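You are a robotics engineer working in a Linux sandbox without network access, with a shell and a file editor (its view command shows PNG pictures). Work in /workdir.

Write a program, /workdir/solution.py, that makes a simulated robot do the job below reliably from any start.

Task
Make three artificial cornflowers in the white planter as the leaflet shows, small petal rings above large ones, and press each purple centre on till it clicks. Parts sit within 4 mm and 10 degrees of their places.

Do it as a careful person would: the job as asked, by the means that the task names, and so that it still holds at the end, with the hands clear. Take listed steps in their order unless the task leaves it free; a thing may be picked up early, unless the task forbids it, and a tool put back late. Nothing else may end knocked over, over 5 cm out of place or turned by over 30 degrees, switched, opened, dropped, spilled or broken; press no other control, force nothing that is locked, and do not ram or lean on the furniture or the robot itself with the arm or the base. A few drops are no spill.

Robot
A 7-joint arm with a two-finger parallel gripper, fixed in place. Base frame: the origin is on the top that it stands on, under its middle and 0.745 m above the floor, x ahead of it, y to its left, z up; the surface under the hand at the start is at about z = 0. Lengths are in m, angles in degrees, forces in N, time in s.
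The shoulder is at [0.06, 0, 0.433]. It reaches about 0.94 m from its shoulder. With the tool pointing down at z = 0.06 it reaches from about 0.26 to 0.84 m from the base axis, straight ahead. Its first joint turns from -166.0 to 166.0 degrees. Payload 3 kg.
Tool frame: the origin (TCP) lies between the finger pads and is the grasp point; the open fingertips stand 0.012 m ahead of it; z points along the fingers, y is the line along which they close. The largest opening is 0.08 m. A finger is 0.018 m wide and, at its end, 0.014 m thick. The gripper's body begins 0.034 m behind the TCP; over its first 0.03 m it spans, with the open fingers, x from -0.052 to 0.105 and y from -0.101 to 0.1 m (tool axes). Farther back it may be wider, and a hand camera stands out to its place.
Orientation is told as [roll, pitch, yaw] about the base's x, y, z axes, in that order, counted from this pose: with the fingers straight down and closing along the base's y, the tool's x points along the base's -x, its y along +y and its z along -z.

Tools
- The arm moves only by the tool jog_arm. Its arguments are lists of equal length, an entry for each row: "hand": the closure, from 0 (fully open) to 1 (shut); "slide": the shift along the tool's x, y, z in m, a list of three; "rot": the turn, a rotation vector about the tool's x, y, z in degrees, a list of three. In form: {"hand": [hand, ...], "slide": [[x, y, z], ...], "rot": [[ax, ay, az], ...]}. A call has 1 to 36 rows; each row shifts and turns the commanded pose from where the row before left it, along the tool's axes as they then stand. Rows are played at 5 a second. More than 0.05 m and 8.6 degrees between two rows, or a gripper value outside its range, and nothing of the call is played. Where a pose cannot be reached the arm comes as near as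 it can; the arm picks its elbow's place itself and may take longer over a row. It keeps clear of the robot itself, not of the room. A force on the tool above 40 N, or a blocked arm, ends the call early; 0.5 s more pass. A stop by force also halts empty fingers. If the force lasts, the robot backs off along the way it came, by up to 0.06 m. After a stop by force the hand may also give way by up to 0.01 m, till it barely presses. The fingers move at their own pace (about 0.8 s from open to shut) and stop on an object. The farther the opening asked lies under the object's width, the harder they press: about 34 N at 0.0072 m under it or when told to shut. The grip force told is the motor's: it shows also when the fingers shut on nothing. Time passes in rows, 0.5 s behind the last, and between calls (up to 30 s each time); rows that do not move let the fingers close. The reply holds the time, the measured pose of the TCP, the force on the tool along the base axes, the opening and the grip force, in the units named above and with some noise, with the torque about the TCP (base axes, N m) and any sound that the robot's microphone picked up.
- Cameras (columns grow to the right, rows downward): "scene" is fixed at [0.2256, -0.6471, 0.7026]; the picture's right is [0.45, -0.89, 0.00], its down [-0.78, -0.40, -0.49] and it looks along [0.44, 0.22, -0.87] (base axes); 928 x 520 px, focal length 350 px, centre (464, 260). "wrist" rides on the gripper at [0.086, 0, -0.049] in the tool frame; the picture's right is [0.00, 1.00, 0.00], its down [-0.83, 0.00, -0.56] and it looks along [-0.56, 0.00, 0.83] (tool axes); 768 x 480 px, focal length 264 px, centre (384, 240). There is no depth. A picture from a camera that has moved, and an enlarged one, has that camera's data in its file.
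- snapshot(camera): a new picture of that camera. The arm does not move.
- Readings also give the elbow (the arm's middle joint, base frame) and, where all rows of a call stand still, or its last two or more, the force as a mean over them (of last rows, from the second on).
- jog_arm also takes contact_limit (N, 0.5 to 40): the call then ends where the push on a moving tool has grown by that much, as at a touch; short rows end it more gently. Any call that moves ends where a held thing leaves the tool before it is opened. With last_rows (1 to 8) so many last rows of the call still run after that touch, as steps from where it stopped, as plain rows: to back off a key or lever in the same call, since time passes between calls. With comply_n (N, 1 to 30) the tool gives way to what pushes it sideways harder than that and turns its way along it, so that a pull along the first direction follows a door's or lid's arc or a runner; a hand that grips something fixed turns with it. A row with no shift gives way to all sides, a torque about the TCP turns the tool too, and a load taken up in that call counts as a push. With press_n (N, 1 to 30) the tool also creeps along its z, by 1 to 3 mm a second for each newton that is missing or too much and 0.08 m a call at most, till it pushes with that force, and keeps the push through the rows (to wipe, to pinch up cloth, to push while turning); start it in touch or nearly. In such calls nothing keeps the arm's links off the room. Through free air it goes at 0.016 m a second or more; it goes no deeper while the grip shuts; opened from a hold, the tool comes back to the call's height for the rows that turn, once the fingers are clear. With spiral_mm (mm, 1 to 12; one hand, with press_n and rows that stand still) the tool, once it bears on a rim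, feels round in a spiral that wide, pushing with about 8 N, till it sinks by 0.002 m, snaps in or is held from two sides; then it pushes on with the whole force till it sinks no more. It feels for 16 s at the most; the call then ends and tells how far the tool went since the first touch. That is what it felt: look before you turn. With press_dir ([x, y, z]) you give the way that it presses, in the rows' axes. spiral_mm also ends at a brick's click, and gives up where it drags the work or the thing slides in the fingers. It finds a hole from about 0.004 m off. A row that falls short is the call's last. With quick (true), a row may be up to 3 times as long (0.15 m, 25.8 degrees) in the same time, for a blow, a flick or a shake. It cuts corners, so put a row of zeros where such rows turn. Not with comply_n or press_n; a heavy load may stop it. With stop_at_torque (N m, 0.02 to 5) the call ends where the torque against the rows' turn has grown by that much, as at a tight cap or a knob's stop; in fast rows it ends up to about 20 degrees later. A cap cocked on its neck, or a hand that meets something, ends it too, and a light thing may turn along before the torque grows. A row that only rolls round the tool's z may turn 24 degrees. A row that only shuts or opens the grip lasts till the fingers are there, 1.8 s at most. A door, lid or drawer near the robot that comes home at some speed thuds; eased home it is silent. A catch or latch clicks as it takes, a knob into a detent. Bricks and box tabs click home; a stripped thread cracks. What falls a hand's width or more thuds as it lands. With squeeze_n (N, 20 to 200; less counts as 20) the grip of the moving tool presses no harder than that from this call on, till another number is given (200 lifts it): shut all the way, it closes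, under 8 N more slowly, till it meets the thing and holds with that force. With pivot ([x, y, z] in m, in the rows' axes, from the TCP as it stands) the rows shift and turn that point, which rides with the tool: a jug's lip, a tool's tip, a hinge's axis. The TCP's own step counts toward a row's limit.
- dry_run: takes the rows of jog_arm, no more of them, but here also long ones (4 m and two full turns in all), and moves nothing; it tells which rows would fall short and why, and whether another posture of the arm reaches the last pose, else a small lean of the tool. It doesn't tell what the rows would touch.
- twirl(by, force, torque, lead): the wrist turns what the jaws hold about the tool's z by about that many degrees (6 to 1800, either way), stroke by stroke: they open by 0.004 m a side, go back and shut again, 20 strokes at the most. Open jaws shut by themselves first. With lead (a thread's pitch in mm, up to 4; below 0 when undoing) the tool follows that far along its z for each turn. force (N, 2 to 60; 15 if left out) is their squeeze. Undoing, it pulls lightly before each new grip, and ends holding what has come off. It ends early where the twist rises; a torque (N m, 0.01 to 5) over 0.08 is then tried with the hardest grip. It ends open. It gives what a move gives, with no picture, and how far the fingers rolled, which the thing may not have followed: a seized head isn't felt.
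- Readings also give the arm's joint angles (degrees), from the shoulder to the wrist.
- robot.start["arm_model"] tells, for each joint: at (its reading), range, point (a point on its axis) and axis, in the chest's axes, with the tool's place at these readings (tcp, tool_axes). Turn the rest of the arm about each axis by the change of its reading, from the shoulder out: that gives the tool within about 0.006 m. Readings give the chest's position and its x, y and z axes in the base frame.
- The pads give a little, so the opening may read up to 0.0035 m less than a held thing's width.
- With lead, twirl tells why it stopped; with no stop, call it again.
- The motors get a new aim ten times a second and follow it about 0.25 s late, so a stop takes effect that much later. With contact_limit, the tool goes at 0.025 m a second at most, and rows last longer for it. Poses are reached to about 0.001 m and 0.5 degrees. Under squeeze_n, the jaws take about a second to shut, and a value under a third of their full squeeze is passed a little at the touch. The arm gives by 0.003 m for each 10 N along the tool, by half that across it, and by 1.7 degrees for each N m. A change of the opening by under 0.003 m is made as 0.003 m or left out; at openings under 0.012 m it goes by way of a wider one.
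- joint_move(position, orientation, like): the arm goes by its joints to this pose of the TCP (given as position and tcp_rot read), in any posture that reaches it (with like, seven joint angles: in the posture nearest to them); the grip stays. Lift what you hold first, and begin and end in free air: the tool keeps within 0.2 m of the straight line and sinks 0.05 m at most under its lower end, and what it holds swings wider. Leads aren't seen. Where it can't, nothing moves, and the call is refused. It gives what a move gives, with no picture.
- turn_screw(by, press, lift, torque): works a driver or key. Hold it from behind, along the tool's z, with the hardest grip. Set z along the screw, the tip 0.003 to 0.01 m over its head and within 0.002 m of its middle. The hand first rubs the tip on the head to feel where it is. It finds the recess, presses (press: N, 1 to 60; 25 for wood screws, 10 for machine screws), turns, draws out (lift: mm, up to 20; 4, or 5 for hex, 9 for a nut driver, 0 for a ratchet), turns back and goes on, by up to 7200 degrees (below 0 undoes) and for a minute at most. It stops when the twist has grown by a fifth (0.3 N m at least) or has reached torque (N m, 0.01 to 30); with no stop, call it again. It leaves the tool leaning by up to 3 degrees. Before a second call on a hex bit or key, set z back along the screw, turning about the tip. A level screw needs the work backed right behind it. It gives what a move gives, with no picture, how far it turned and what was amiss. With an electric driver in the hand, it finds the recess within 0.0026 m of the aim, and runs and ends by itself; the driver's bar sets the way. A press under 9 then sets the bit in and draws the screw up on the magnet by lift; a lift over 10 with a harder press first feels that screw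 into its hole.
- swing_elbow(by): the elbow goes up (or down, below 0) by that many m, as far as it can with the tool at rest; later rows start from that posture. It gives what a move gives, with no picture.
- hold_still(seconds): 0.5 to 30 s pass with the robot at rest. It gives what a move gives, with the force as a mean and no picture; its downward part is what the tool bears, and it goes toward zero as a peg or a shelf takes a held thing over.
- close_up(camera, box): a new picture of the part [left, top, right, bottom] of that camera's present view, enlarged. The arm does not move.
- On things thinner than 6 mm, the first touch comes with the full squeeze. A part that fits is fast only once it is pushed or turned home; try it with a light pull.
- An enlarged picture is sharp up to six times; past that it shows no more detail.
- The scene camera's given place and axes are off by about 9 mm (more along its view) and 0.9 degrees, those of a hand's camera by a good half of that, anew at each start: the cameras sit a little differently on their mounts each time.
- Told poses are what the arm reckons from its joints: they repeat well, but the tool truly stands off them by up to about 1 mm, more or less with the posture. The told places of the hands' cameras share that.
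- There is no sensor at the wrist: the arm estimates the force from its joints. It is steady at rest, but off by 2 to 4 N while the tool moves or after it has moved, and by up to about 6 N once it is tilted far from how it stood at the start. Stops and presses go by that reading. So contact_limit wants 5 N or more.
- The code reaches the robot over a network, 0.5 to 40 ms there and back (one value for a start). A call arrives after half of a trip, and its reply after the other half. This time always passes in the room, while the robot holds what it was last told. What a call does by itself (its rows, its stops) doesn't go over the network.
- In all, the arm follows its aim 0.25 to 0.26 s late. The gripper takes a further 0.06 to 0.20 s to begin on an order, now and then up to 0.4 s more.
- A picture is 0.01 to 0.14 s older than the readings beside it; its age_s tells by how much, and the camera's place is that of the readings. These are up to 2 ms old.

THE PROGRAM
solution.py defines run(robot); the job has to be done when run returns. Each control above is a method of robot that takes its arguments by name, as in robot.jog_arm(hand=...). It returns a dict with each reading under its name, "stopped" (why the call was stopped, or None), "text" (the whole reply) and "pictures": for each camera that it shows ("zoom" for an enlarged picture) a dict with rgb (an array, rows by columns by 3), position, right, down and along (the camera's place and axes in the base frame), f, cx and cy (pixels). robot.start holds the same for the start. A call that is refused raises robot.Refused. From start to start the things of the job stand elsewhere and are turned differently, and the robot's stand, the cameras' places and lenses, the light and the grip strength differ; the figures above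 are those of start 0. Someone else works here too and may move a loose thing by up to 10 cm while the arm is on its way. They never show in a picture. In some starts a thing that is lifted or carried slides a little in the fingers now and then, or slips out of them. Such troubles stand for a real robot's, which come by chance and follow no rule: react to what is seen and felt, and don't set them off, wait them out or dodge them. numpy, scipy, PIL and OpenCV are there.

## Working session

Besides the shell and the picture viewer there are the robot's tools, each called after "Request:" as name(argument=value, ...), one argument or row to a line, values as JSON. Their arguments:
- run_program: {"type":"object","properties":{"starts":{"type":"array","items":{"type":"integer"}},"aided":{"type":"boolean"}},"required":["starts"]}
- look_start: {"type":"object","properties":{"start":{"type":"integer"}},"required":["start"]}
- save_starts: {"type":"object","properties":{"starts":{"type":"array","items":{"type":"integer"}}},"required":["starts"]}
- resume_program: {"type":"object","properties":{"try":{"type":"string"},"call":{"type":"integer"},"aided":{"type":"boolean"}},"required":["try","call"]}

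Start 0 reads:
time_s: 0.0
position: [0.4436, -0.1963, 0.3315]
tcp_rot: [0.0, 0.1, 0.1]
force: [0.0, 0.0, 0.0]
torque: [0.0, 0.0, 0.0]
width: 0.08
grip_force: 0.2
joint angles: [16.4, -15.7, -44.1, 147.3, -15.5, 45.2, -15.7]
elbow: [0.049, -0.0628, 0.753]
chest position: [-0.0001, 0.0002, 0.4331]
chest axes: [[1.0, 0.0, 0.0], [0.0, 1.0, 0.0], [0.0, 0.0, 1.0]]
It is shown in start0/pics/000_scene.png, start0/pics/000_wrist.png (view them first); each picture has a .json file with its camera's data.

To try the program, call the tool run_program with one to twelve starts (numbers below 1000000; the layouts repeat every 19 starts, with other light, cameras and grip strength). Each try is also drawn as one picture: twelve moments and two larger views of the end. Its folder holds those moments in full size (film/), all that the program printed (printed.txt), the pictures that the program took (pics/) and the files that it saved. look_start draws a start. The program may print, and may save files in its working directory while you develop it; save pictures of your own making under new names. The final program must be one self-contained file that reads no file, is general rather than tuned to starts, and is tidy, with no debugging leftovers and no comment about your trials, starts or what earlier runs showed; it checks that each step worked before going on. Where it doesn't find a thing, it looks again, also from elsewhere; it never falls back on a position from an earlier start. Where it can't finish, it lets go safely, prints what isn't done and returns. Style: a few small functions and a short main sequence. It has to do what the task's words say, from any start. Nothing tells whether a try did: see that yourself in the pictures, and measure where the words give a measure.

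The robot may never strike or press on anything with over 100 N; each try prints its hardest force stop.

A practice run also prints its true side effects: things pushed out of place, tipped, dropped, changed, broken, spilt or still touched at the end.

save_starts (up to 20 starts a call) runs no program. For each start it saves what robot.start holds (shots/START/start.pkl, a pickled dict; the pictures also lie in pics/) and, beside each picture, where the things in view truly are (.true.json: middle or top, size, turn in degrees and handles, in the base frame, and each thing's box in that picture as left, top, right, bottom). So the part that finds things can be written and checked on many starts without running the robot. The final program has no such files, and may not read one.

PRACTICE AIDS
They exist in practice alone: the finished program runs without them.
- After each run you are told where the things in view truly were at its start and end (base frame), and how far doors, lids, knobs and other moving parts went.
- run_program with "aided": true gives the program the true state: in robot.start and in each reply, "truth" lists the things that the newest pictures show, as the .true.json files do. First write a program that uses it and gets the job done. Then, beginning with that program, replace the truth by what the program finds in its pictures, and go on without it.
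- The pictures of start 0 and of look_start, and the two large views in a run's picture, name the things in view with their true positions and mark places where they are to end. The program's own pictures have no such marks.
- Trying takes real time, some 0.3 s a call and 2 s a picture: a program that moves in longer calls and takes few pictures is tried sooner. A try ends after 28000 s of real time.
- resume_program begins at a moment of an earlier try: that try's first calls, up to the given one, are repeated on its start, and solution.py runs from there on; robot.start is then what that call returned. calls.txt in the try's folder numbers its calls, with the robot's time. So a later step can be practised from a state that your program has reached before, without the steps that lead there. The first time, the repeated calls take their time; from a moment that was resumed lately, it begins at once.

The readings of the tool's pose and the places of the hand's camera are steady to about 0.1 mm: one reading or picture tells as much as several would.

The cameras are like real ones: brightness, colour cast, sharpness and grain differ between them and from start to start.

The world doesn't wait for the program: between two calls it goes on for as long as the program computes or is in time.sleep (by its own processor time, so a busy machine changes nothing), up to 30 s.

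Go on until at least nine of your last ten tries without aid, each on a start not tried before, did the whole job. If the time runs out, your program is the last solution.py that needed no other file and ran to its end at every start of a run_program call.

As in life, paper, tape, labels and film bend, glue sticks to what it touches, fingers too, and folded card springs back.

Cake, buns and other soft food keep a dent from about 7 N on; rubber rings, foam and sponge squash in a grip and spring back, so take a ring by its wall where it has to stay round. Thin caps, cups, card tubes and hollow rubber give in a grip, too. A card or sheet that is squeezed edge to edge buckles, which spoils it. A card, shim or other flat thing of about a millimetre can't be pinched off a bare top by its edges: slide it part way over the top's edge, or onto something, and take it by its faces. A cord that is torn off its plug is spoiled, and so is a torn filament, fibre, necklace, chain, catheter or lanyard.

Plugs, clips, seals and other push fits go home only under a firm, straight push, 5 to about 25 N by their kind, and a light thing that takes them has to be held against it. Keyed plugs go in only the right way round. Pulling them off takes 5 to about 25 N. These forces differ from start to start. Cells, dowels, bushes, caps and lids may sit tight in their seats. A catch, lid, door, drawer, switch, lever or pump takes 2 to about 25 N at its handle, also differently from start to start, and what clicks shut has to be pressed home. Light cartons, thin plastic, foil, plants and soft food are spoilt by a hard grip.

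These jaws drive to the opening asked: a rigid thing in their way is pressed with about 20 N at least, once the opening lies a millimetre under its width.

```bash
cd /workdir; ls -laR . | head -50; cat start0/pics/*.json; nproc; python3 -c "import cv2, scipy, numpy; print(cv2.__version__, scipy.__version__, numpy.__version__)"
```

```text
.:
total 16
drwxr-xr-x  4 agent agent 4096 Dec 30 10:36 .
drwxr-xr-x 22 root  root  4096 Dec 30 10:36 ..
drwxr-xr-x  2 agent agent 4096 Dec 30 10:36 pics
drwxr-xr-x  3 agent agent 4096 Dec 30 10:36 start0

./pics:
total 8
drwxr-xr-x 2 agent agent 4096 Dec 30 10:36 .
drwxr-xr-x 4 agent agent 4096 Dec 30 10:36 ..

./start0:
total 12
drwxr-xr-x 3 agent agent 4096 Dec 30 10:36 .
drwxr-xr-x 4 agent agent 4096 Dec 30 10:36 ..
drwxr-xr-x 2 agent agent 4096 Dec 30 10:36 pics

./start0/pics:
total 1212
drwxr-xr-x 2 agent agent   4096 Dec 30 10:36 .
drwxr-xr-x 3 agent agent   4096 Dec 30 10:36 ..
-rw-r--r-- 1 agent agent    198 Jan  1  1970 000_scene.json
-rw-r--r-- 1 agent agent 669253 Jan  1  1970 000_scene.png
-rw-r--r-- 1 agent agent    197 Jan  1  1970 000_wrist.json
-rw-r--r-- 1 agent agent 552409 Jan  1  1970 000_wrist.png
{"position": [0.2256, -0.6471, 0.7026], "right": [0.4537, -0.8911, 0.0], "down": [-0.7762, -0.3952, -0.4913], "along": [0.4379, 0.2229, -0.871], "f": 350.3, "cx": 464.0, "cy": 260.0, "age_s": 0.102}{"position": [0.3582, -0.1958, 0.3802], "right": [-0.0024, 1.0, -0.0015], "down": [0.8276, 0.0029, 0.5613], "along": [0.5613, 0.0002, -0.8276], "f": 264.2, "cx": 384.0, "cy": 240.0, "age_s": 0.123}2
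4.12.0 1.16.1 2.3.5
```

View /workdir/start0/pics/000_scene.png

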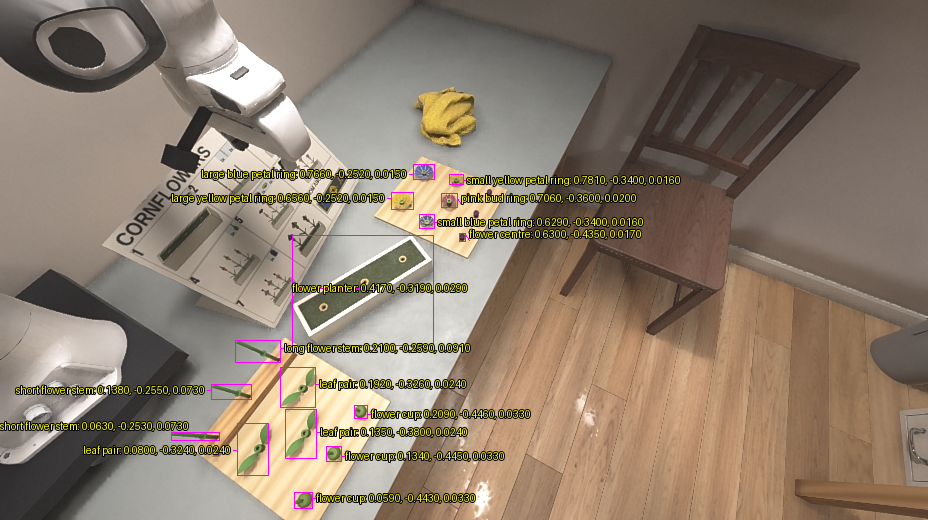

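View /workdir/start0/pics/000_wrist.png

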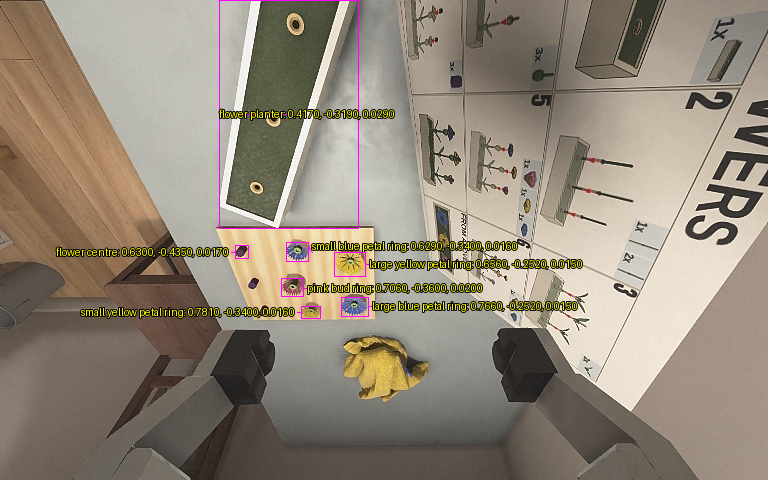

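Request:
save_starts(
  starts=[0,1,2,3,4,5,6,7,8,9,10,11,12,13,14,15,16,17,18],
)

```text
shots/0: start.pkl, pics/000_scene.true.json, pics/000_wrist.true.json
shots/1: start.pkl, pics/000_scene.true.json, pics/000_wrist.true.json
shots/2: start.pkl, pics/000_scene.true.json, pics/000_wrist.true.json
shots/3: start.pkl, pics/000_scene.true.json, pics/000_wrist.true.json
shots/4: start.pkl, pics/000_scene.true.json, pics/000_wrist.true.json
shots/5: start.pkl, pics/000_scene.true.json, pics/000_wrist.true.json
shots/6: start.pkl, pics/000_scene.true.json, pics/000_wrist.true.json
shots/7: start.pkl, pics/000_scene.true.json, pics/000_wrist.true.json
shots/8: start.pkl, pics/000_scene.true.json, pics/000_wrist.true.json
shots/9: start.pkl, pics/000_scene.true.json, pics/000_wrist.true.json
shots/10: start.pkl, pics/000_scene.true.json, pics/000_wrist.true.json
shots/11: start.pkl, pics/000_scene.true.json, pics/000_wrist.true.json
shots/12: start.pkl, pics/000_scene.true.json, pics/000_wrist.true.json
shots/13: start.pkl, pics/000_scene.true.json, pics/000_wrist.true.json
shots/14: start.pkl, pics/000_scene.true.json, pics/000_wrist.true.json
shots/15: start.pkl, pics/000_scene.true.json, pics/000_wrist.true.json
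shots/16: start.pkl, pics/000_scene.true.json, pics/000_wrist.true.json
shots/17: start.pkl, pics/000_scene.true.json, pics/000_wrist.true.json
shots/18: start.pkl, pics/000_scene.true.json, pics/000_wrist.true.json
```

```bash
cd /workdir; ls shots/0 shots/0/pics; cat shots/0/pics/000_scene.true.json; echo; cat shots/0/pics/000_wrist.true.json; python3 -c "
import pickle
d=pickle.load(open('shots/0/start.pkl','rb'))
for k,v in d.items():
    if k!='pictures': print(k,v)
    else:
        for c,p in v.items(): print(c,{a:(b if a!='rgb' else b.shape) for a,b in p.items()})
"
```

```text
shots/0:
pics
start.pkl

shots/0/pics:
000_scene.json
000_scene.png
000_scene.true.json
000_wrist.json
000_wrist.png
000_wrist.true.json
{"time_s": 0.0, "things": [{"name": "flower planter", "centre": [0.417, -0.319, 0.029], "size": [0.28, 0.08, 0.057], "yaw": -26.0, "tilt": 0, "foot_top_z": [0.0, 0.057], "box": [292, 235, 433, 345]}, {"name": "short flower stem", "centre": [0.138, -0.255, 0.073], "size": [0.011, 0.011, 0.13], "yaw": -1.0, "tilt": 0, "foot_top_z": [0.008, 0.138], "box": [211, 384, 251, 399]}, {"name": "leaf pair", "centre": [0.08, -0.324, 0.024], "size": [0.082, 0.015, 0.032], "yaw": 7.0, "tilt": 0, "foot_top_z": [0.008, 0.04], "box": [237, 423, 268, 475]}, {"name": "flower cup", "centre": [0.059, -0.443, 0.033], "size": [0.021, 0.021, 0.05], "yaw": -1.0, "tilt": 0, "foot_top_z": [0.008, 0.059], "box": [294, 492, 312, 508]}, {"name": "large blue petal ring", "centre": [0.766, -0.252, 0.015], "size": [0.056, 0.057, 0.014], "yaw": 0.0, "tilt": 0, "foot_top_z": [0.008, 0.022], "box": [413, 164, 434, 179]}, {"name": "small blue petal ring", "centre": [0.629, -0.34, 0.016], "size": [0.04, 0.04, 0.015], "yaw": 0.0, "tilt": 0, "foot_top_z": [0.008, 0.023], "box": [419, 214, 434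, 228]}, {"name": "long flower stem", "centre": [0.21, -0.259, 0.091], "size": [0.011, 0.011, 0.165], "yaw": -1.0, "tilt": 2, "foot_top_z": [0.008, 0.173], "box": [235, 340, 280, 362]}, {"name": "leaf pair", "centre": [0.192, -0.326, 0.024], "size": [0.082, 0.015, 0.032], "yaw": -7.0, "tilt": 0, "foot_top_z": [0.008, 0.04], "box": [280, 367, 315, 407]}, {"name": "flower cup", "centre": [0.134, -0.445, 0.033], "size": [0.021, 0.021, 0.05], "yaw": -1.0, "tilt": 0, "foot_top_z": [0.008, 0.059], "box": [326, 446, 341, 461]}, {"name": "large yellow petal ring", "centre": [0.656, -0.252, 0.015], "size": [0.056, 0.057, 0.014], "yaw": 0.0, "tilt": 0, "foot_top_z": [0.008, 0.022], "box": [391, 192, 413, 209]}, {"name": "small yellow petal ring", "centre": [0.781, -0.34, 0.016], "size": [0.04, 0.04, 0.015], "yaw": 0.0, "tilt": 0, "foot_top_z": [0.008, 0.023], "box": [449, 174, 463, 184]}, {"name": "short flower stem", "centre": [0.063, -0.253, 0.073], "size": [0.011, 0.011, 0.13], "yaw": -1.0, "tilt": 0, "foot_top_z": [0.008, 0.138], "box": [171, 432, 219, 440]}, {"name": "leaf pair", "centre": [0.135, -0.38, 0.024], "size": [0.082, 0.015, 0.032], "yaw": 2.0, "tilt": 0, "foot_top_z": [0.008, 0.04], "box": [285, 409, 316, 458]}, {"name": "flower cup", "centre": [0.209, -0.446, 0.033], "size": [0.021, 0.021, 0.05], "yaw": -1.0, "tilt": 0, "foot_top_z": [0.008, 0.059], "box": [354, 405, 367, 418]}, {"name": "pink bud ring", "centre": [0.706, -0.36, 0.02], "size": [0.041, 0.041, 0.025], "yaw": 0.0, "tilt": 0, "foot_top_z": [0.008, 0.033], "box": [441, 193, 457, 207]}, {"name": "flower centre", "centre": [0.63, -0.435, 0.017], "size": [0.014, 0.014, 0.017], "yaw": 0.0, "tilt": 0, "foot_top_z": [0.008, 0.025], "box": [459, 233, 465, 241]}]}
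{"time_s": 0.0, "things": [{"name": "flower planter", "centre": [0.417, -0.319, 0.029], "size": [0.28, 0.08, 0.057], "yaw": -26.0, "tilt": 0, "foot_top_z": [0.0, 0.057], "box": [219, 0, 358, 228]}, {"name": "short flower stem", "centre": [0.138, -0.255, 0.073], "size": [0.011, 0.011, 0.13], "yaw": -1.0, "tilt": 0, "foot_top_z": [0.008, 0.138]}, {"name": "leaf pair", "centre": [0.08, -0.324, 0.024], "size": [0.082, 0.015, 0.032], "yaw": 7.0, "tilt": 0, "foot_top_z": [0.008, 0.04]}, {"name": "flower cup", "centre": [0.059, -0.443, 0.033], "size": [0.021, 0.021, 0.05], "yaw": -1.0, "tilt": 0, "foot_top_z": [0.008, 0.059]}, {"name": "large blue petal ring", "centre": [0.766, -0.252, 0.015], "size": [0.056, 0.057, 0.014], "yaw": 0.0, "tilt": 0, "foot_top_z": [0.008, 0.022], "box": [341, 297, 368, 316]}, {"name": "small blue petal ring", "centre": [0.629, -0.34, 0.016], "size": [0.04, 0.04, 0.015], "yaw": 0.0, "tilt": 0, "foot_top_z": [0.008, 0.023], "box": [286, 242, 308, 261]}, {"name": "long flower stem", "centre": [0.21, -0.259, 0.091], "size": [0.011, 0.011, 0.165], "yaw": -1.0, "tilt": 2, "foot_top_z": [0.008, 0.173]}, {"name": "leaf pair", "centre": [0.192, -0.326, 0.024], "size": [0.082, 0.015, 0.032], "yaw": -7.0, "tilt": 0, "foot_top_z": [0.008, 0.04]}, {"name": "flower cup", "centre": [0.134, -0.445, 0.033], "size": [0.021, 0.021, 0.05], "yaw": -1.0, "tilt": 0, "foot_top_z": [0.008, 0.059]}, {"name": "large yellow petal ring", "centre": [0.656, -0.252, 0.015], "size": [0.056, 0.057, 0.014], "yaw": 0.0, "tilt": 0, "foot_top_z": [0.008, 0.022], "box": [334, 252, 365, 276]}, {"name": "small yellow petal ring", "centre": [0.781, -0.34, 0.016], "size": [0.04, 0.04, 0.015], "yaw": 0.0, "tilt": 0, "foot_top_z": [0.008, 0.023], "box": [301, 306, 320, 318]}, {"name": "short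 flower stem", "centre": [0.063, -0.253, 0.073], "size": [0.011, 0.011, 0.13], "yaw": -1.0, "tilt": 0, "foot_top_z": [0.008, 0.138]}, {"name": "leaf pair", "centre": [0.135, -0.38, 0.024], "size": [0.082, 0.015, 0.032], "yaw": 2.0, "tilt": 0, "foot_top_z": [0.008, 0.04]}, {"name": "flower cup", "centre": [0.209, -0.446, 0.033], "size": [0.021, 0.021, 0.05], "yaw": -1.0, "tilt": 0, "foot_top_z": [0.008, 0.059]}, {"name": "pink bud ring", "centre": [0.706, -0.36, 0.02], "size": [0.041, 0.041, 0.025], "yaw": 0.0, "tilt": 0, "foot_top_z": [0.008, 0.033], "box": [281, 278, 303, 296]}, {"name": "flower centre", "centre": [0.63, -0.435, 0.017], "size": [0.014, 0.014, 0.017], "yaw": 0.0, "tilt": 0, "foot_top_z": [0.008, 0.025], "box": [235, 245, 248, 258]}]}stopped None
text time_s: 0.0
position: [0.4436, -0.1963, 0.3315]
tcp_rot: [0.0, 0.1, 0.1]
force: [0.0, 0.0, 0.0]
torque: [0.0, 0.0, 0.0]
width: 0.08
grip_force: 0.2
joint angles: [16.4, -15.7, -44.1, 147.3, -15.5, 45.2, -15.7]
elbow: [0.049, -0.0628, 0.753]
chest position: [-0.0001, 0.0002, 0.4331]
chest axes: [[1.0, 0.0, 0.0], [0.0, 1.0, 0.0], [0.0, 0.0, 1.0]]
time_s 0.0
position [0.4436, -0.1963, 0.3315]
tcp_rot [0.0, 0.1, 0.1]
force [0.0, 0.0, 0.0]
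torque [0.0, 0.0, 0.0]
width 0.08
grip_force 0.2
joint angles [16.4, -15.7, -44.1, 147.3, -15.5, 45.2, -15.7]
elbow [0.049, -0.0628, 0.753]
chest position [-0.0001, 0.0002, 0.4331]
chest axes [[1.0, 0.0, 0.0], [0.0, 1.0, 0.0], [0.0, 0.0, 1.0]]
scene {'position': array([ 0.2256, -0.6471,  0.7026]), 'right': array([ 0.4537, -0.8911,  0.    ]), 'down': array([-0.7762, -0.3952, -0.4913]), 'along': array([ 0.4379,  0.2229, -0.871 ]), 'f': 350.3, 'cx': 464.0, 'cy': 260.0, 'age_s': 0.102, 'rgb': (520, 928, 3)}
wrist {'position': array([ 0.3582, -0.1958,  0.3802]), 'right': array([-0.0024,  1.    , -0.0015]), 'down': array([0.8276, 0.0029, 0.5613]), 'along': array([ 5.613e-01,  2.000e-04, -8.276e-01]), 'f': 264.2, 'cx': 384.0, 'cy': 240.0, 'age_s': 0.123, 'rgb': (480, 768, 3)}
arm_model {'at': [16.36, -15.69, -44.07, 147.35, -15.49, 45.15, -15.69], 'range': [[-164.0, 164.0], [-99.0, 99.0], [-164.0, 164.0], [6.0, 174.0], [-164.0, 164.0], [-33.0, 179.0], [-209.0, 119.0]], 'point': [[0.06, 0.0, 0.0], [0.06, 0.0, 0.0], [-0.022, -0.0241, 0.3043], [0.0489, -0.0631, 0.3203], [0.3591, -0.1725, 0.1056], [0.3591, -0.1725, 0.1056], [0.4437, -0.1962, -0.0014]], 'axis': [[0.0, 0.0, 1.0], [-0.2817, 0.9595, 0.0], [-0.2595, -0.0762, 0.9627], [0.4401, 0.878, 0.1881], [0.6823, -0.1908, -0.7057], [0.2683, 0.9633, -0.0011], [-0.001, -0.0008, -1.0]], 'slides': [False, False, False, False, False, False, False], 'tcp': [0.4436, -0.1963, -0.1014], 'tool_axes': [[-1.0, -0.0022, 0.001], [-0.0022, 1.0, -0.0008], [-0.001, -0.0008, -1.0]]}
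```

```bash
cd /workdir; python3 -c "
import pickle,json,numpy as np,cv2
ims=[];ws=[]
for s in range(19):
    d=pickle.load(open(f'shots/{s}/start.pkl','rb'))
    t=json.load(open(f'shots/{s}/pics/000_scene.true.json'))['things']
    print(s,d['position'],d['tcp_rot'],d['joint angles'],d['pictures']['scene']['position'],d['pictures']['scene']['along'],d['pictures']['scene']['f'],d['pictures']['wrist']['f'],d['pictures']['scene']['rgb'].shape,d['pictures']['wrist']['rgb'].shape)
    for x in sorted(t,key=lambda x:x['name']): print('    ',x['name'],x['centre'],x['yaw'],x['tilt'],x['size'] if s<3 else '')
    ims.append(d['pictures']['scene']['rgb'][...,::-1]); ws.append(d['pictures']['wrist']['rgb'][...,::-1])
import os
os.makedirs('v',exist_ok=True)
for k in range(0,19,4):
    a=ims[k:k+4]
    while len(a)<4:a.append(a[0]*0)
    cv2.imwrite(f'v/sc{k}.png',np.vstack([np.hstack(a[:2]),np.hstack(a[2:])]))
    a=ws[k:k+4]
    while len(a)<4:a.append(a[0]*0)
    cv2.imwrite(f'v/wr{k}.png',np.vstack([np.hstack(a[:2]),np.hstack(a[2:])]))
" > v_all.txt; head -80 v_all.txt; grep -v '^    ' v_all.txt; grep planter v_all.txt
```

```text
0 [0.4436, -0.1963, 0.3315] [0.0, 0.1, 0.1] [16.4, -15.7, -44.1, 147.3, -15.5, 45.2, -15.7] [ 0.2256 -0.6471  0.7026] [ 0.4379  0.2229 -0.871 ] 350.3 264.2 (520, 928, 3) (480, 768, 3)
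     flower centre [0.63, -0.435, 0.017] 0.0 0 [0.014, 0.014, 0.017]
     flower cup [0.059, -0.443, 0.033] -1.0 0 [0.021, 0.021, 0.05]
     flower cup [0.134, -0.445, 0.033] -1.0 0 [0.021, 0.021, 0.05]
     flower cup [0.209, -0.446, 0.033] -1.0 0 [0.021, 0.021, 0.05]
     flower planter [0.417, -0.319, 0.029] -26.0 0 [0.28, 0.08, 0.057]
     large blue petal ring [0.766, -0.252, 0.015] 0.0 0 [0.056, 0.057, 0.014]
     large yellow petal ring [0.656, -0.252, 0.015] 0.0 0 [0.056, 0.057, 0.014]
     leaf pair [0.08, -0.324, 0.024] 7.0 0 [0.082, 0.015, 0.032]
     leaf pair [0.192, -0.326, 0.024] -7.0 0 [0.082, 0.015, 0.032]
     leaf pair [0.135, -0.38, 0.024] 2.0 0 [0.082, 0.015, 0.032]
     long flower stem [0.21, -0.259, 0.091] -1.0 2 [0.011, 0.011, 0.165]
     pink bud ring [0.706, -0.36, 0.02] 0.0 0 [0.041, 0.041, 0.025]
     short flower stem [0.138, -0.255, 0.073] -1.0 0 [0.011, 0.011, 0.13]
     short flower stem [0.063, -0.253, 0.073] -1.0 0 [0.011, 0.011, 0.13]
     small blue petal ring [0.629, -0.34, 0.016] 0.0 0 [0.04, 0.04, 0.015]
     small yellow petal ring [0.781, -0.34, 0.016] 0.0 0 [0.04, 0.04, 0.015]
1 [0.3666, -0.3036, 0.2624] [0.0, 0.0, 0.0] [-44.6, -2.2, -0.1, 150.3, 0.0, 31.9, -44.7] [ 0.0516 -0.6409  0.5448] [ 0.124   0.7098 -0.6934] 322.9 264.2 (520, 928, 3) (480, 768, 3)
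     flower centre [0.626, -0.432, 0.017] 1.0 0 [0.014, 0.014, 0.017]
     flower cup [0.062, -0.452, 0.033] 0.0 0 [0.021, 0.021, 0.05]
     flower cup [0.137, -0.451, 0.033] 0.0 0 [0.021, 0.021, 0.05]
     flower cup [0.212, -0.45, 0.033] 0.0 0 [0.021, 0.021, 0.05]
     flower planter [0.415, -0.299, 0.029] -23.0 0 [0.28, 0.08, 0.057]
     large blue petal ring [0.758, -0.247, 0.015] 1.0 0 [0.056, 0.057, 0.014]
     large yellow petal ring [0.648, -0.249, 0.015] 1.0 0 [0.056, 0.057, 0.014]
     leaf pair [0.08, -0.331, 0.024] 8.0 0 [0.082, 0.015, 0.032]
     leaf pair [0.192, -0.331, 0.024] -6.0 0 [0.082, 0.015, 0.032]
     leaf pair [0.137, -0.386, 0.024] 3.0 0 [0.082, 0.015, 0.032]
     long flower stem [0.209, -0.263, 0.091] 0.0 2 [0.011, 0.011, 0.165]
     pink bud ring [0.7, -0.356, 0.02] 1.0 0 [0.041, 0.041, 0.025]
     short flower stem [0.136, -0.261, 0.073] 0.0 0 [0.011, 0.011, 0.13]
     short flower stem [0.061, -0.262, 0.073] 0.0 0 [0.011, 0.011, 0.13]
     small blue petal ring [0.623, -0.337, 0.016] 1.0 0 [0.04, 0.04, 0.015]
     small yellow petal ring [0.775, -0.334, 0.016] 1.0 0 [0.04, 0.04, 0.015]
2 [0.4482, -0.0492, 0.311] [0.0, 0.0, 0.0] [-2.0, -15.8, -5.4, 155.8, -2.3, 40.0, -5.5] [ 0.0577 -0.6475  0.7039] [ 0.6079  0.1997 -0.7685] 312.5 264.2 (520, 928, 3) (480, 768, 3)
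     flower centre [0.63, -0.441, 0.017] 3.0 0 [0.014, 0.014, 0.017]
     flower cup [0.054, -0.422, 0.033] -2.0 0 [0.021, 0.021, 0.05]
     flower cup [0.129, -0.425, 0.033] -2.0 0 [0.021, 0.021, 0.05]
     flower cup [0.204, -0.428, 0.033] -2.0 0 [0.021, 0.021, 0.05]
     flower planter [0.413, -0.325, 0.029] -9.0 0 [0.28, 0.08, 0.057]
     large blue petal ring [0.757, -0.252, 0.015] 3.0 0 [0.056, 0.057, 0.014]
     large yellow petal ring [0.648, -0.257, 0.015] 3.0 0 [0.056, 0.057, 0.014]
     leaf pair [0.078, -0.303, 0.024] 6.0 0 [0.082, 0.015, 0.032]
     leaf pair [0.19, -0.307, 0.024] -8.0 0 [0.082, 0.015, 0.032]
     leaf pair [0.132, -0.36, 0.024] 1.0 0 [0.082, 0.015, 0.032]
     long flower stem [0.209, -0.24, 0.091] -2.0 2 [0.011, 0.011, 0.165]
     pink bud ring [0.702, -0.363, 0.02] 3.0 0 [0.041, 0.041, 0.025]
     short flower stem [0.136, -0.235, 0.073] -2.0 0 [0.011, 0.011, 0.13]
     short flower stem [0.061, -0.232, 0.073] -2.0 0 [0.011, 0.011, 0.13]
     small blue petal ring [0.625, -0.346, 0.016] 3.0 0 [0.04, 0.04, 0.015]
     small yellow petal ring [0.777, -0.339, 0.016] 3.0 0 [0.04, 0.04, 0.015]
3 [0.3858, -0.2036, 0.2684] [0.0, 0.0, 0.0] [-29.6, -10.4, -2.5, 158.7, -0.9, 31.7, -31.4] [ 0.22   -0.6417  0.544 ] [-0.0016  0.6505 -0.7595] 350.0 264.2 (520, 928, 3) (480, 768, 3)
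     flower centre [0.63, -0.435, 0.017] 0.0 0 
     flower cup [0.078, -0.446, 0.033] 3.0 0 
     flower cup [0.153, -0.441, 0.033] 3.0 0 
     flower cup [0.228, -0.437, 0.033] 3.0 0 
     flower planter [0.43, -0.326, 0.029] 3.0 0 
     large blue petal ring [0.766, -0.252, 0.015] 0.0 0 
     large yellow petal ring [0.656, -0.252, 0.015] 0.0 0 
     leaf pair [0.09, -0.325, 0.024] 11.0 0 
     leaf pair [0.202, -0.318, 0.024] -3.0 0 
     leaf pair [0.149, -0.376, 0.024] 6.0 0 
     long flower stem [0.215, -0.25, 0.091] 3.0 2 
     pink bud ring [0.705, -0.36, 0.02] 0.0 0 
     short flower stem [0.142, -0.252, 0.073] 3.0 0 
     short flower stem [0.067, -0.256, 0.073] 3.0 0 
     small blue petal ring [0.629, -0.34, 0.016] 0.0 0 
     small yellow petal ring [0.781, -0.34, 0.016] 0.0 0 
4 [0.4532, -0.1103, 0.3456] [0.0, 0.0, -0.1] [1.4, -17.8, -17.3, 150.8, -7.2, 46.4, -10.2] [ 0.0564 -0.4978  0.7028] [ 0.4991  0.1731 -0.8491] 377.5 264.2 (520, 928, 3) (480, 768, 3)
     flower centre [0.638, -0.433, 0.017] 4.0 0 
     flower cup [0.063, -0.45, 0.033] 2.0 0 
     flower cup [0.138, -0.447, 0.033] 2.0 0 
     flower cup [0.213, -0.444, 0.033] 2.0 0 
     flower planter [0.418, -0.303, 0.029] 7.0 0 
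     large blue petal ring [0.763, -0.242, 0.015] 4.0 0 
     large yellow petal ring [0.653, -0.249, 0.015] 4.0 0 
     leaf pair [0.077, -0.329, 0.024] 10.0 0 
     leaf pair [0.189, -0.325, 0.024] -4.0 0 
     leaf pair [0.135, -0.382, 0.024] 5.0 0 
     long flower stem [0.203, -0.256, 0.091] 2.0 2 
0 [0.4436, -0.1963, 0.3315] [0.0, 0.1, 0.1] [16.4, -15.7, -44.1, 147.3, -15.5, 45.2, -15.7] [ 0.2256 -0.6471  0.7026] [ 0.4379  0.2229 -0.871 ] 350.3 264.2 (520, 928, 3) (480, 768, 3)
1 [0.3666, -0.3036, 0.2624] [0.0, 0.0, 0.0] [-44.6, -2.2, -0.1, 150.3, 0.0, 31.9, -44.7] [ 0.0516 -0.6409  0.5448] [ 0.124   0.7098 -0.6934] 322.9 264.2 (520, 928, 3) (480, 768, 3)
2 [0.4482, -0.0492, 0.311] [0.0, 0.0, 0.0] [-2.0, -15.8, -5.4, 155.8, -2.3, 40.0, -5.5] [ 0.0577 -0.6475  0.7039] [ 0.6079  0.1997 -0.7685] 312.5 264.2 (520, 928, 3) (480, 768, 3)
3 [0.3858, -0.2036, 0.2684] [0.0, 0.0, 0.0] [-29.6, -10.4, -2.5, 158.7, -0.9, 31.7, -31.4] [ 0.22   -0.6417  0.544 ] [-0.0016  0.6505 -0.7595] 350.0 264.2 (520, 928, 3) (480, 768, 3)
4 [0.4532, -0.1103, 0.3456] [0.0, 0.0, -0.1] [1.4, -17.8, -17.3, 150.8, -7.2, 46.4, -10.2] [ 0.0564 -0.4978  0.7028] [ 0.4991  0.1731 -0.8491] 377.5 264.2 (520, 928, 3) (480, 768, 3)
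5 [0.4847, -0.0188, 0.3238] [0.0, 0.0, -0.1] [-2.3, -11.5, -0.2, 149.2, 0.0, 42.4, -2.4] [ 0.2201 -0.6421  0.7036] [ 0.0109  0.6192 -0.7852] 384.7 264.2 (520, 928, 3) (480, 768, 3)
6 [0.3167, -0.4441, 0.3294] [0.0, 0.0, -0.1] [-59.4, 1.9, -0.5, 132.5, 0.0, 45.6, -59.9] [ 0.2271 -0.6456  0.544 ] [ 0.5569  0.3422 -0.7568] 278.8 264.2 (520, 928, 3) (480, 768, 3)
7 [0.4977, -0.1054, 0.3087] [-0.1, -0.2, -0.2] [33.8, -8.4, -47.9, 145.4, -9.7, 40.5, -6.2] [ 0.0494 -0.6415  0.7041] [-0.0452  0.6639 -0.7464] 357.5 264.2 (520, 928, 3) (480, 768, 3)
8 [0.3695, -0.2566, 0.2935] [0.0, 0.0, 0.0] [-38.4, -11.4, -1.3, 154.7, -0.5, 36.7, -39.2] [ 0.2216 -0.4936  0.5428] [ 0.1203  0.5012 -0.8569] 373.8 264.2 (520, 928, 3) (480, 768, 3)
9 [0.4939, -0.2324, 0.2953] [0.0, 0.1, -0.1] [-26.6, 2.5, -1.6, 137.9, 0.1, 39.7, -28.2] [ 0.2203 -0.4975  0.7012] [ 0.0212  0.1987 -0.9798] 347.2 264.2 (520, 928, 3) (480, 768, 3)
10 [0.4851, -0.0944, 0.3091] [0.0, 0.0, 0.0] [18.8, -9.4, -32.0, 148.0, -7.7, 40.3, -7.0] [ 0.0561 -0.6473  0.7028] [ 0.4749  0.2108 -0.8544] 349.5 264.2 (520, 928, 3) (480, 768, 3)
11 [0.2202, -0.4611, 0.282] [-0.1, 0.0, -0.1] [-70.6, 3.4, -0.2, 139.2, 0.0, 37.3, -70.8] [ 0.0521 -0.6428  0.7033] [ 0.1595  0.5612 -0.8122] 374.6 264.2 (520, 928, 3) (480, 768, 3)
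12 [0.3642, -0.3813, 0.268] [0.0, 0.0, 0.0] [-50.7, 5.1, -0.7, 139.5, 0.1, 35.4, -51.5] [ 0.2273 -0.6412  0.5377] [ 0.3731  0.4472 -0.8129] 405.2 264.2 (520, 928, 3) (480, 768, 3)
13 [0.4848, -0.0109, 0.3146] [0.0, 0.0, 0.0] [-0.7, -10.4, -0.7, 149.7, -0.2, 40.7, -1.3] [ 0.0554 -0.4944  0.7035] [ 0.4159  0.4349 -0.7987] 378.6 264.2 (520, 928, 3) (480, 768, 3)
14 [0.4838, -0.0629, 0.2988] [0.0, 0.0, 0.0] [15.0, -8.5, -24.0, 149.7, -5.6, 38.3, -4.4] [ 0.0555 -0.6426  0.5449] [ 0.4334  0.5833 -0.687 ] 367.7 264.2 (520, 928, 3) (480, 768, 3)
15 [0.501, -0.0301, 0.3181] [0.0, -0.1, 0.0] [8.7, -8.3, -12.7, 146.5, -2.7, 41.6, -1.9] [ 0.0547 -0.4935  0.5437] [ 0.3694  0.5097 -0.777 ] 278.8 264.2 (520, 928, 3) (480, 768, 3)
16 [0.4028, -0.335, 0.2946] [0.0, -0.1, -0.2] [-43.3, 0.5, -1.1, 140.5, 0.2, 38.9, -44.3] [ 0.3957 -0.6468  0.7021] [-0.333   0.2442 -0.9108] 361.4 264.2 (520, 928, 3) (480, 768, 3)
17 [0.2015, -0.4177, 0.3673] [0.0, 0.0, 0.0] [-70.9, -13.4, -0.4, 143.7, -0.1, 49.7, -71.2] [ 0.0479 -0.6431  0.7032] [-0.1639  0.5449 -0.8224] 316.4 264.2 (520, 928, 3) (480, 768, 3)
18 [0.4308, -0.0421, 0.3429] [0.0, 0.1, 0.0] [-6.0, -23.3, -0.4, 157.0, -0.3, 46.3, -6.3] [ 0.056  -0.4966  0.7029] [ 0.4674  0.2694 -0.842 ] 310.6 264.2 (520, 928, 3) (480, 768, 3)
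     flower planter [0.417, -0.319, 0.029] -26.0 0 [0.28, 0.08, 0.057]
     flower planter [0.415, -0.299, 0.029] -23.0 0 [0.28, 0.08, 0.057]
     flower planter [0.413, -0.325, 0.029] -9.0 0 [0.28, 0.08, 0.057]
     flower planter [0.43, -0.326, 0.029] 3.0 0 
     flower planter [0.418, -0.303, 0.029] 7.0 0 
     flower planter [0.418, -0.302, 0.029] 2.0 0 
     flower planter [0.417, -0.308, 0.029] 19.0 0 
     flower planter [0.432, -0.325, 0.029] -1.0 0 
     flower planter [0.408, -0.329, 0.029] 3.0 0 
     flower planter [0.42, -0.309, 0.029] 1.0 0 
     flower planter [0.419, -0.324, 0.029] -29.0 0 
     flower planter [0.425, -0.323, 0.029] 2.0 0 
     flower planter [0.425, -0.346, 0.029] 22.0 0 
     flower planter [0.419, -0.317, 0.029] 5.0 0 
     flower planter [0.407, -0.297, 0.029] 1.0 0 
     flower planter [0.425, -0.354, 0.029] -6.0 0 
     flower planter [0.419, -0.351, 0.029] 14.0 0 
     flower planter [0.423, -0.349, 0.029] -5.0 0 
     flower planter [0.411, -0.304, 0.029] 5.0 0 
```

View /workdir/v/sc0.png

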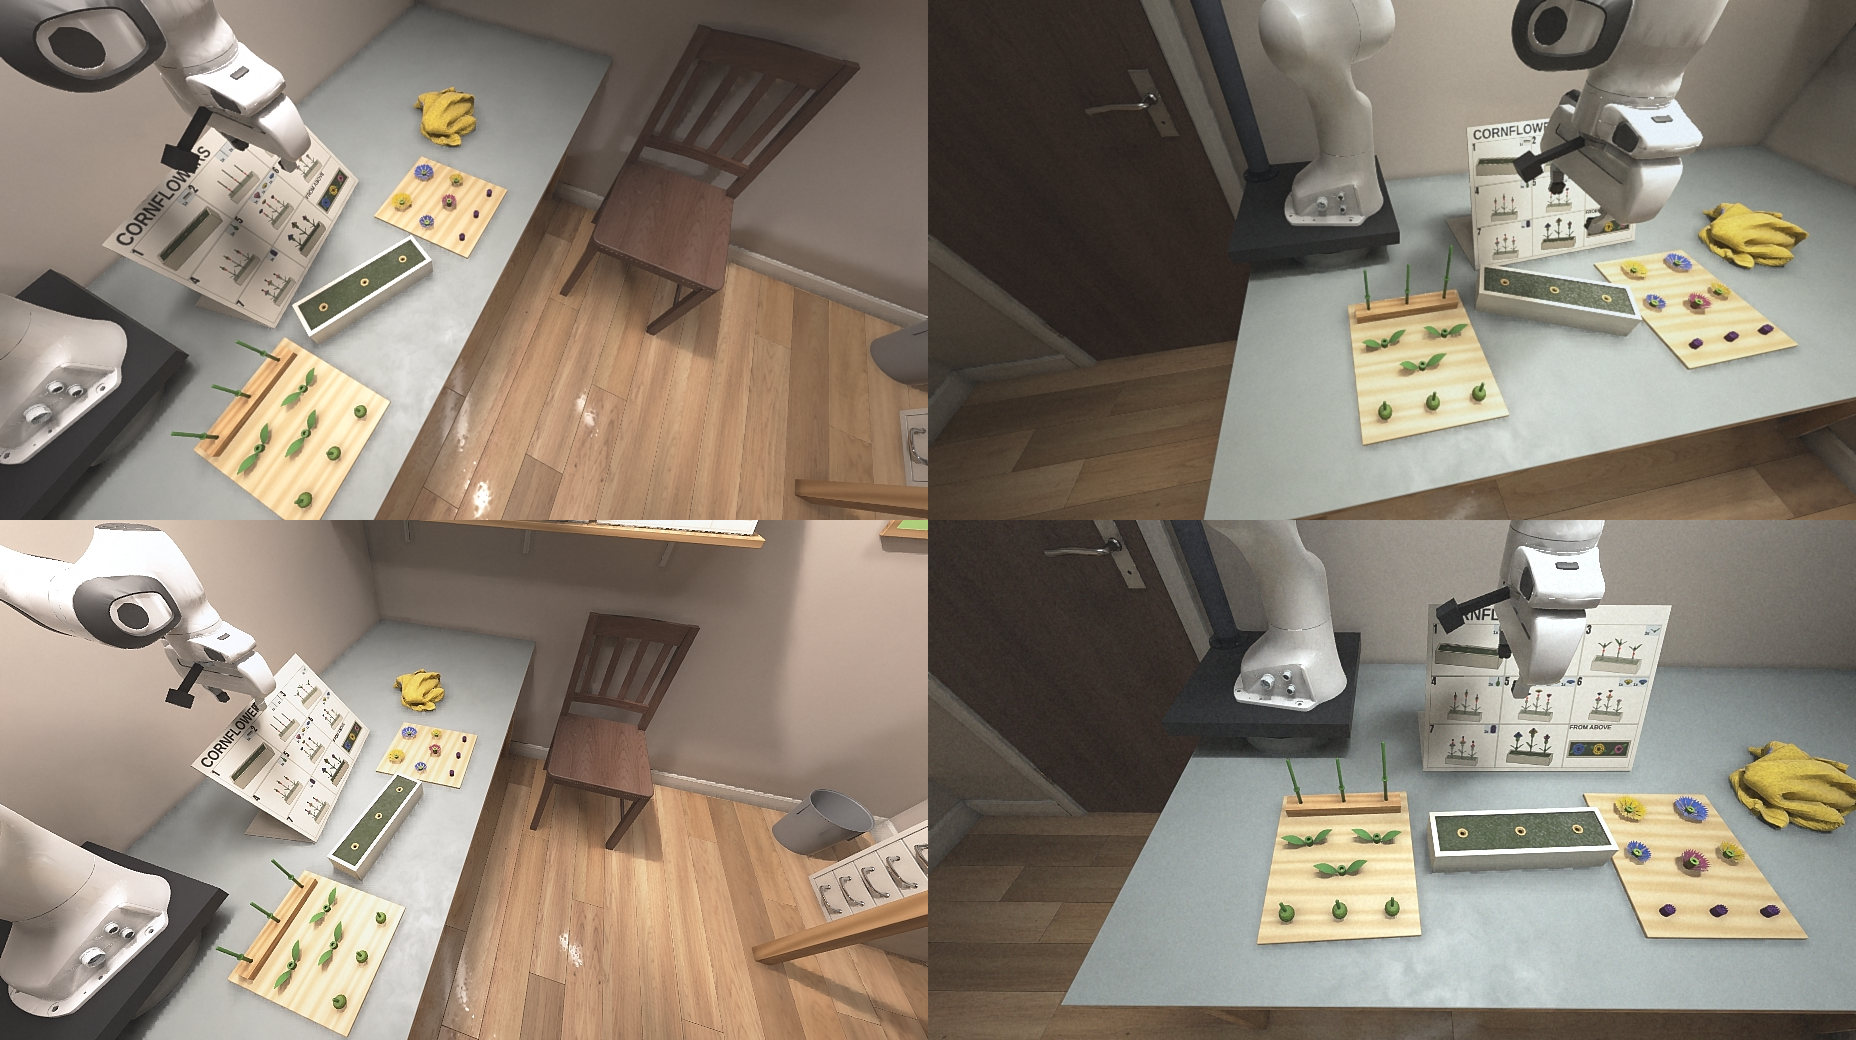

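```bash
cd /workdir; python3 -c "
import pickle,json,numpy as np,cv2
ims=[];ws=[]
for s in range(4,19):
    d=pickle.load(open(f'shots/{s}/start.pkl','rb'))
    ims.append(cv2.resize(d['pictures']['scene']['rgb'][...,::-1],None,fx=.6,fy=.6,interpolation=cv2.INTER_AREA))
cv2.imwrite('v/scall.png',np.vstack([np.hstack(ims[i:i+3]) for i in range(0,15,3)]))
"; grep -E 'long flower|large blue' v_all.txt
```

```text
     large blue petal ring [0.766, -0.252, 0.015] 0.0 0 [0.056, 0.057, 0.014]
     long flower stem [0.21, -0.259, 0.091] -1.0 2 [0.011, 0.011, 0.165]
     large blue petal ring [0.758, -0.247, 0.015] 1.0 0 [0.056, 0.057, 0.014]
     long flower stem [0.209, -0.263, 0.091] 0.0 2 [0.011, 0.011, 0.165]
     large blue petal ring [0.757, -0.252, 0.015] 3.0 0 [0.056, 0.057, 0.014]
     long flower stem [0.209, -0.24, 0.091] -2.0 2 [0.011, 0.011, 0.165]
     large blue petal ring [0.766, -0.252, 0.015] 0.0 0 
     long flower stem [0.215, -0.25, 0.091] 3.0 2 
     large blue petal ring [0.763, -0.242, 0.015] 4.0 0 
     long flower stem [0.203, -0.256, 0.091] 2.0 2 
     large blue petal ring [0.765, -0.248, 0.015] -2.0 0 
     long flower stem [0.213, -0.234, 0.091] -5.0 2 
     large blue petal ring [0.763, -0.249, 0.015] -1.0 0 
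     long flower stem [0.208, -0.233, 0.091] 0.0 2 
     large blue petal ring [0.766, -0.252, 0.015] 0.0 0 
     long flower stem [0.222, -0.22, 0.091] 1.0 2 
     large blue petal ring [0.75, -0.233, 0.015] -1.0 0 
     long flower stem [0.208, -0.248, 0.091] 0.0 2 
     large blue petal ring [0.766, -0.252, 0.015] 0.0 0 
     long flower stem [0.208, -0.248, 0.091] 0.0 2 
     large blue petal ring [0.766, -0.252, 0.015] 0.0 0 
     long flower stem [0.213, -0.227, 0.091] -1.0 2 
     large blue petal ring [0.766, -0.252, 0.015] 0.0 0 
     long flower stem [0.218, -0.262, 0.091] 0.0 2 
     large blue petal ring [0.766, -0.252, 0.015] 0.0 0 
     long flower stem [0.209, -0.247, 0.091] -3.0 2 
     large blue petal ring [0.76, -0.241, 0.015] 2.0 0 
     long flower stem [0.213, -0.237, 0.091] -1.0 2 
     large blue petal ring [0.762, -0.238, 0.015] 4.0 0 
     long flower stem [0.208, -0.247, 0.091] 0.0 2 
     large blue petal ring [0.762, -0.248, 0.015] 2.0 0 
     long flower stem [0.208, -0.24, 0.091] 0.0 2 
     large blue petal ring [0.759, -0.247, 0.015] -1.0 0 
     long flower stem [0.207, -0.239, 0.091] -1.0 2 
     large blue petal ring [0.766, -0.252, 0.015] 0.0 0 
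     long flower stem [0.215, -0.218, 0.091] 0.0 2 
     large blue petal ring [0.759, -0.271, 0.015] -3.0 0 
     long flower stem [0.209, -0.253, 0.091] -1.0 2 
```

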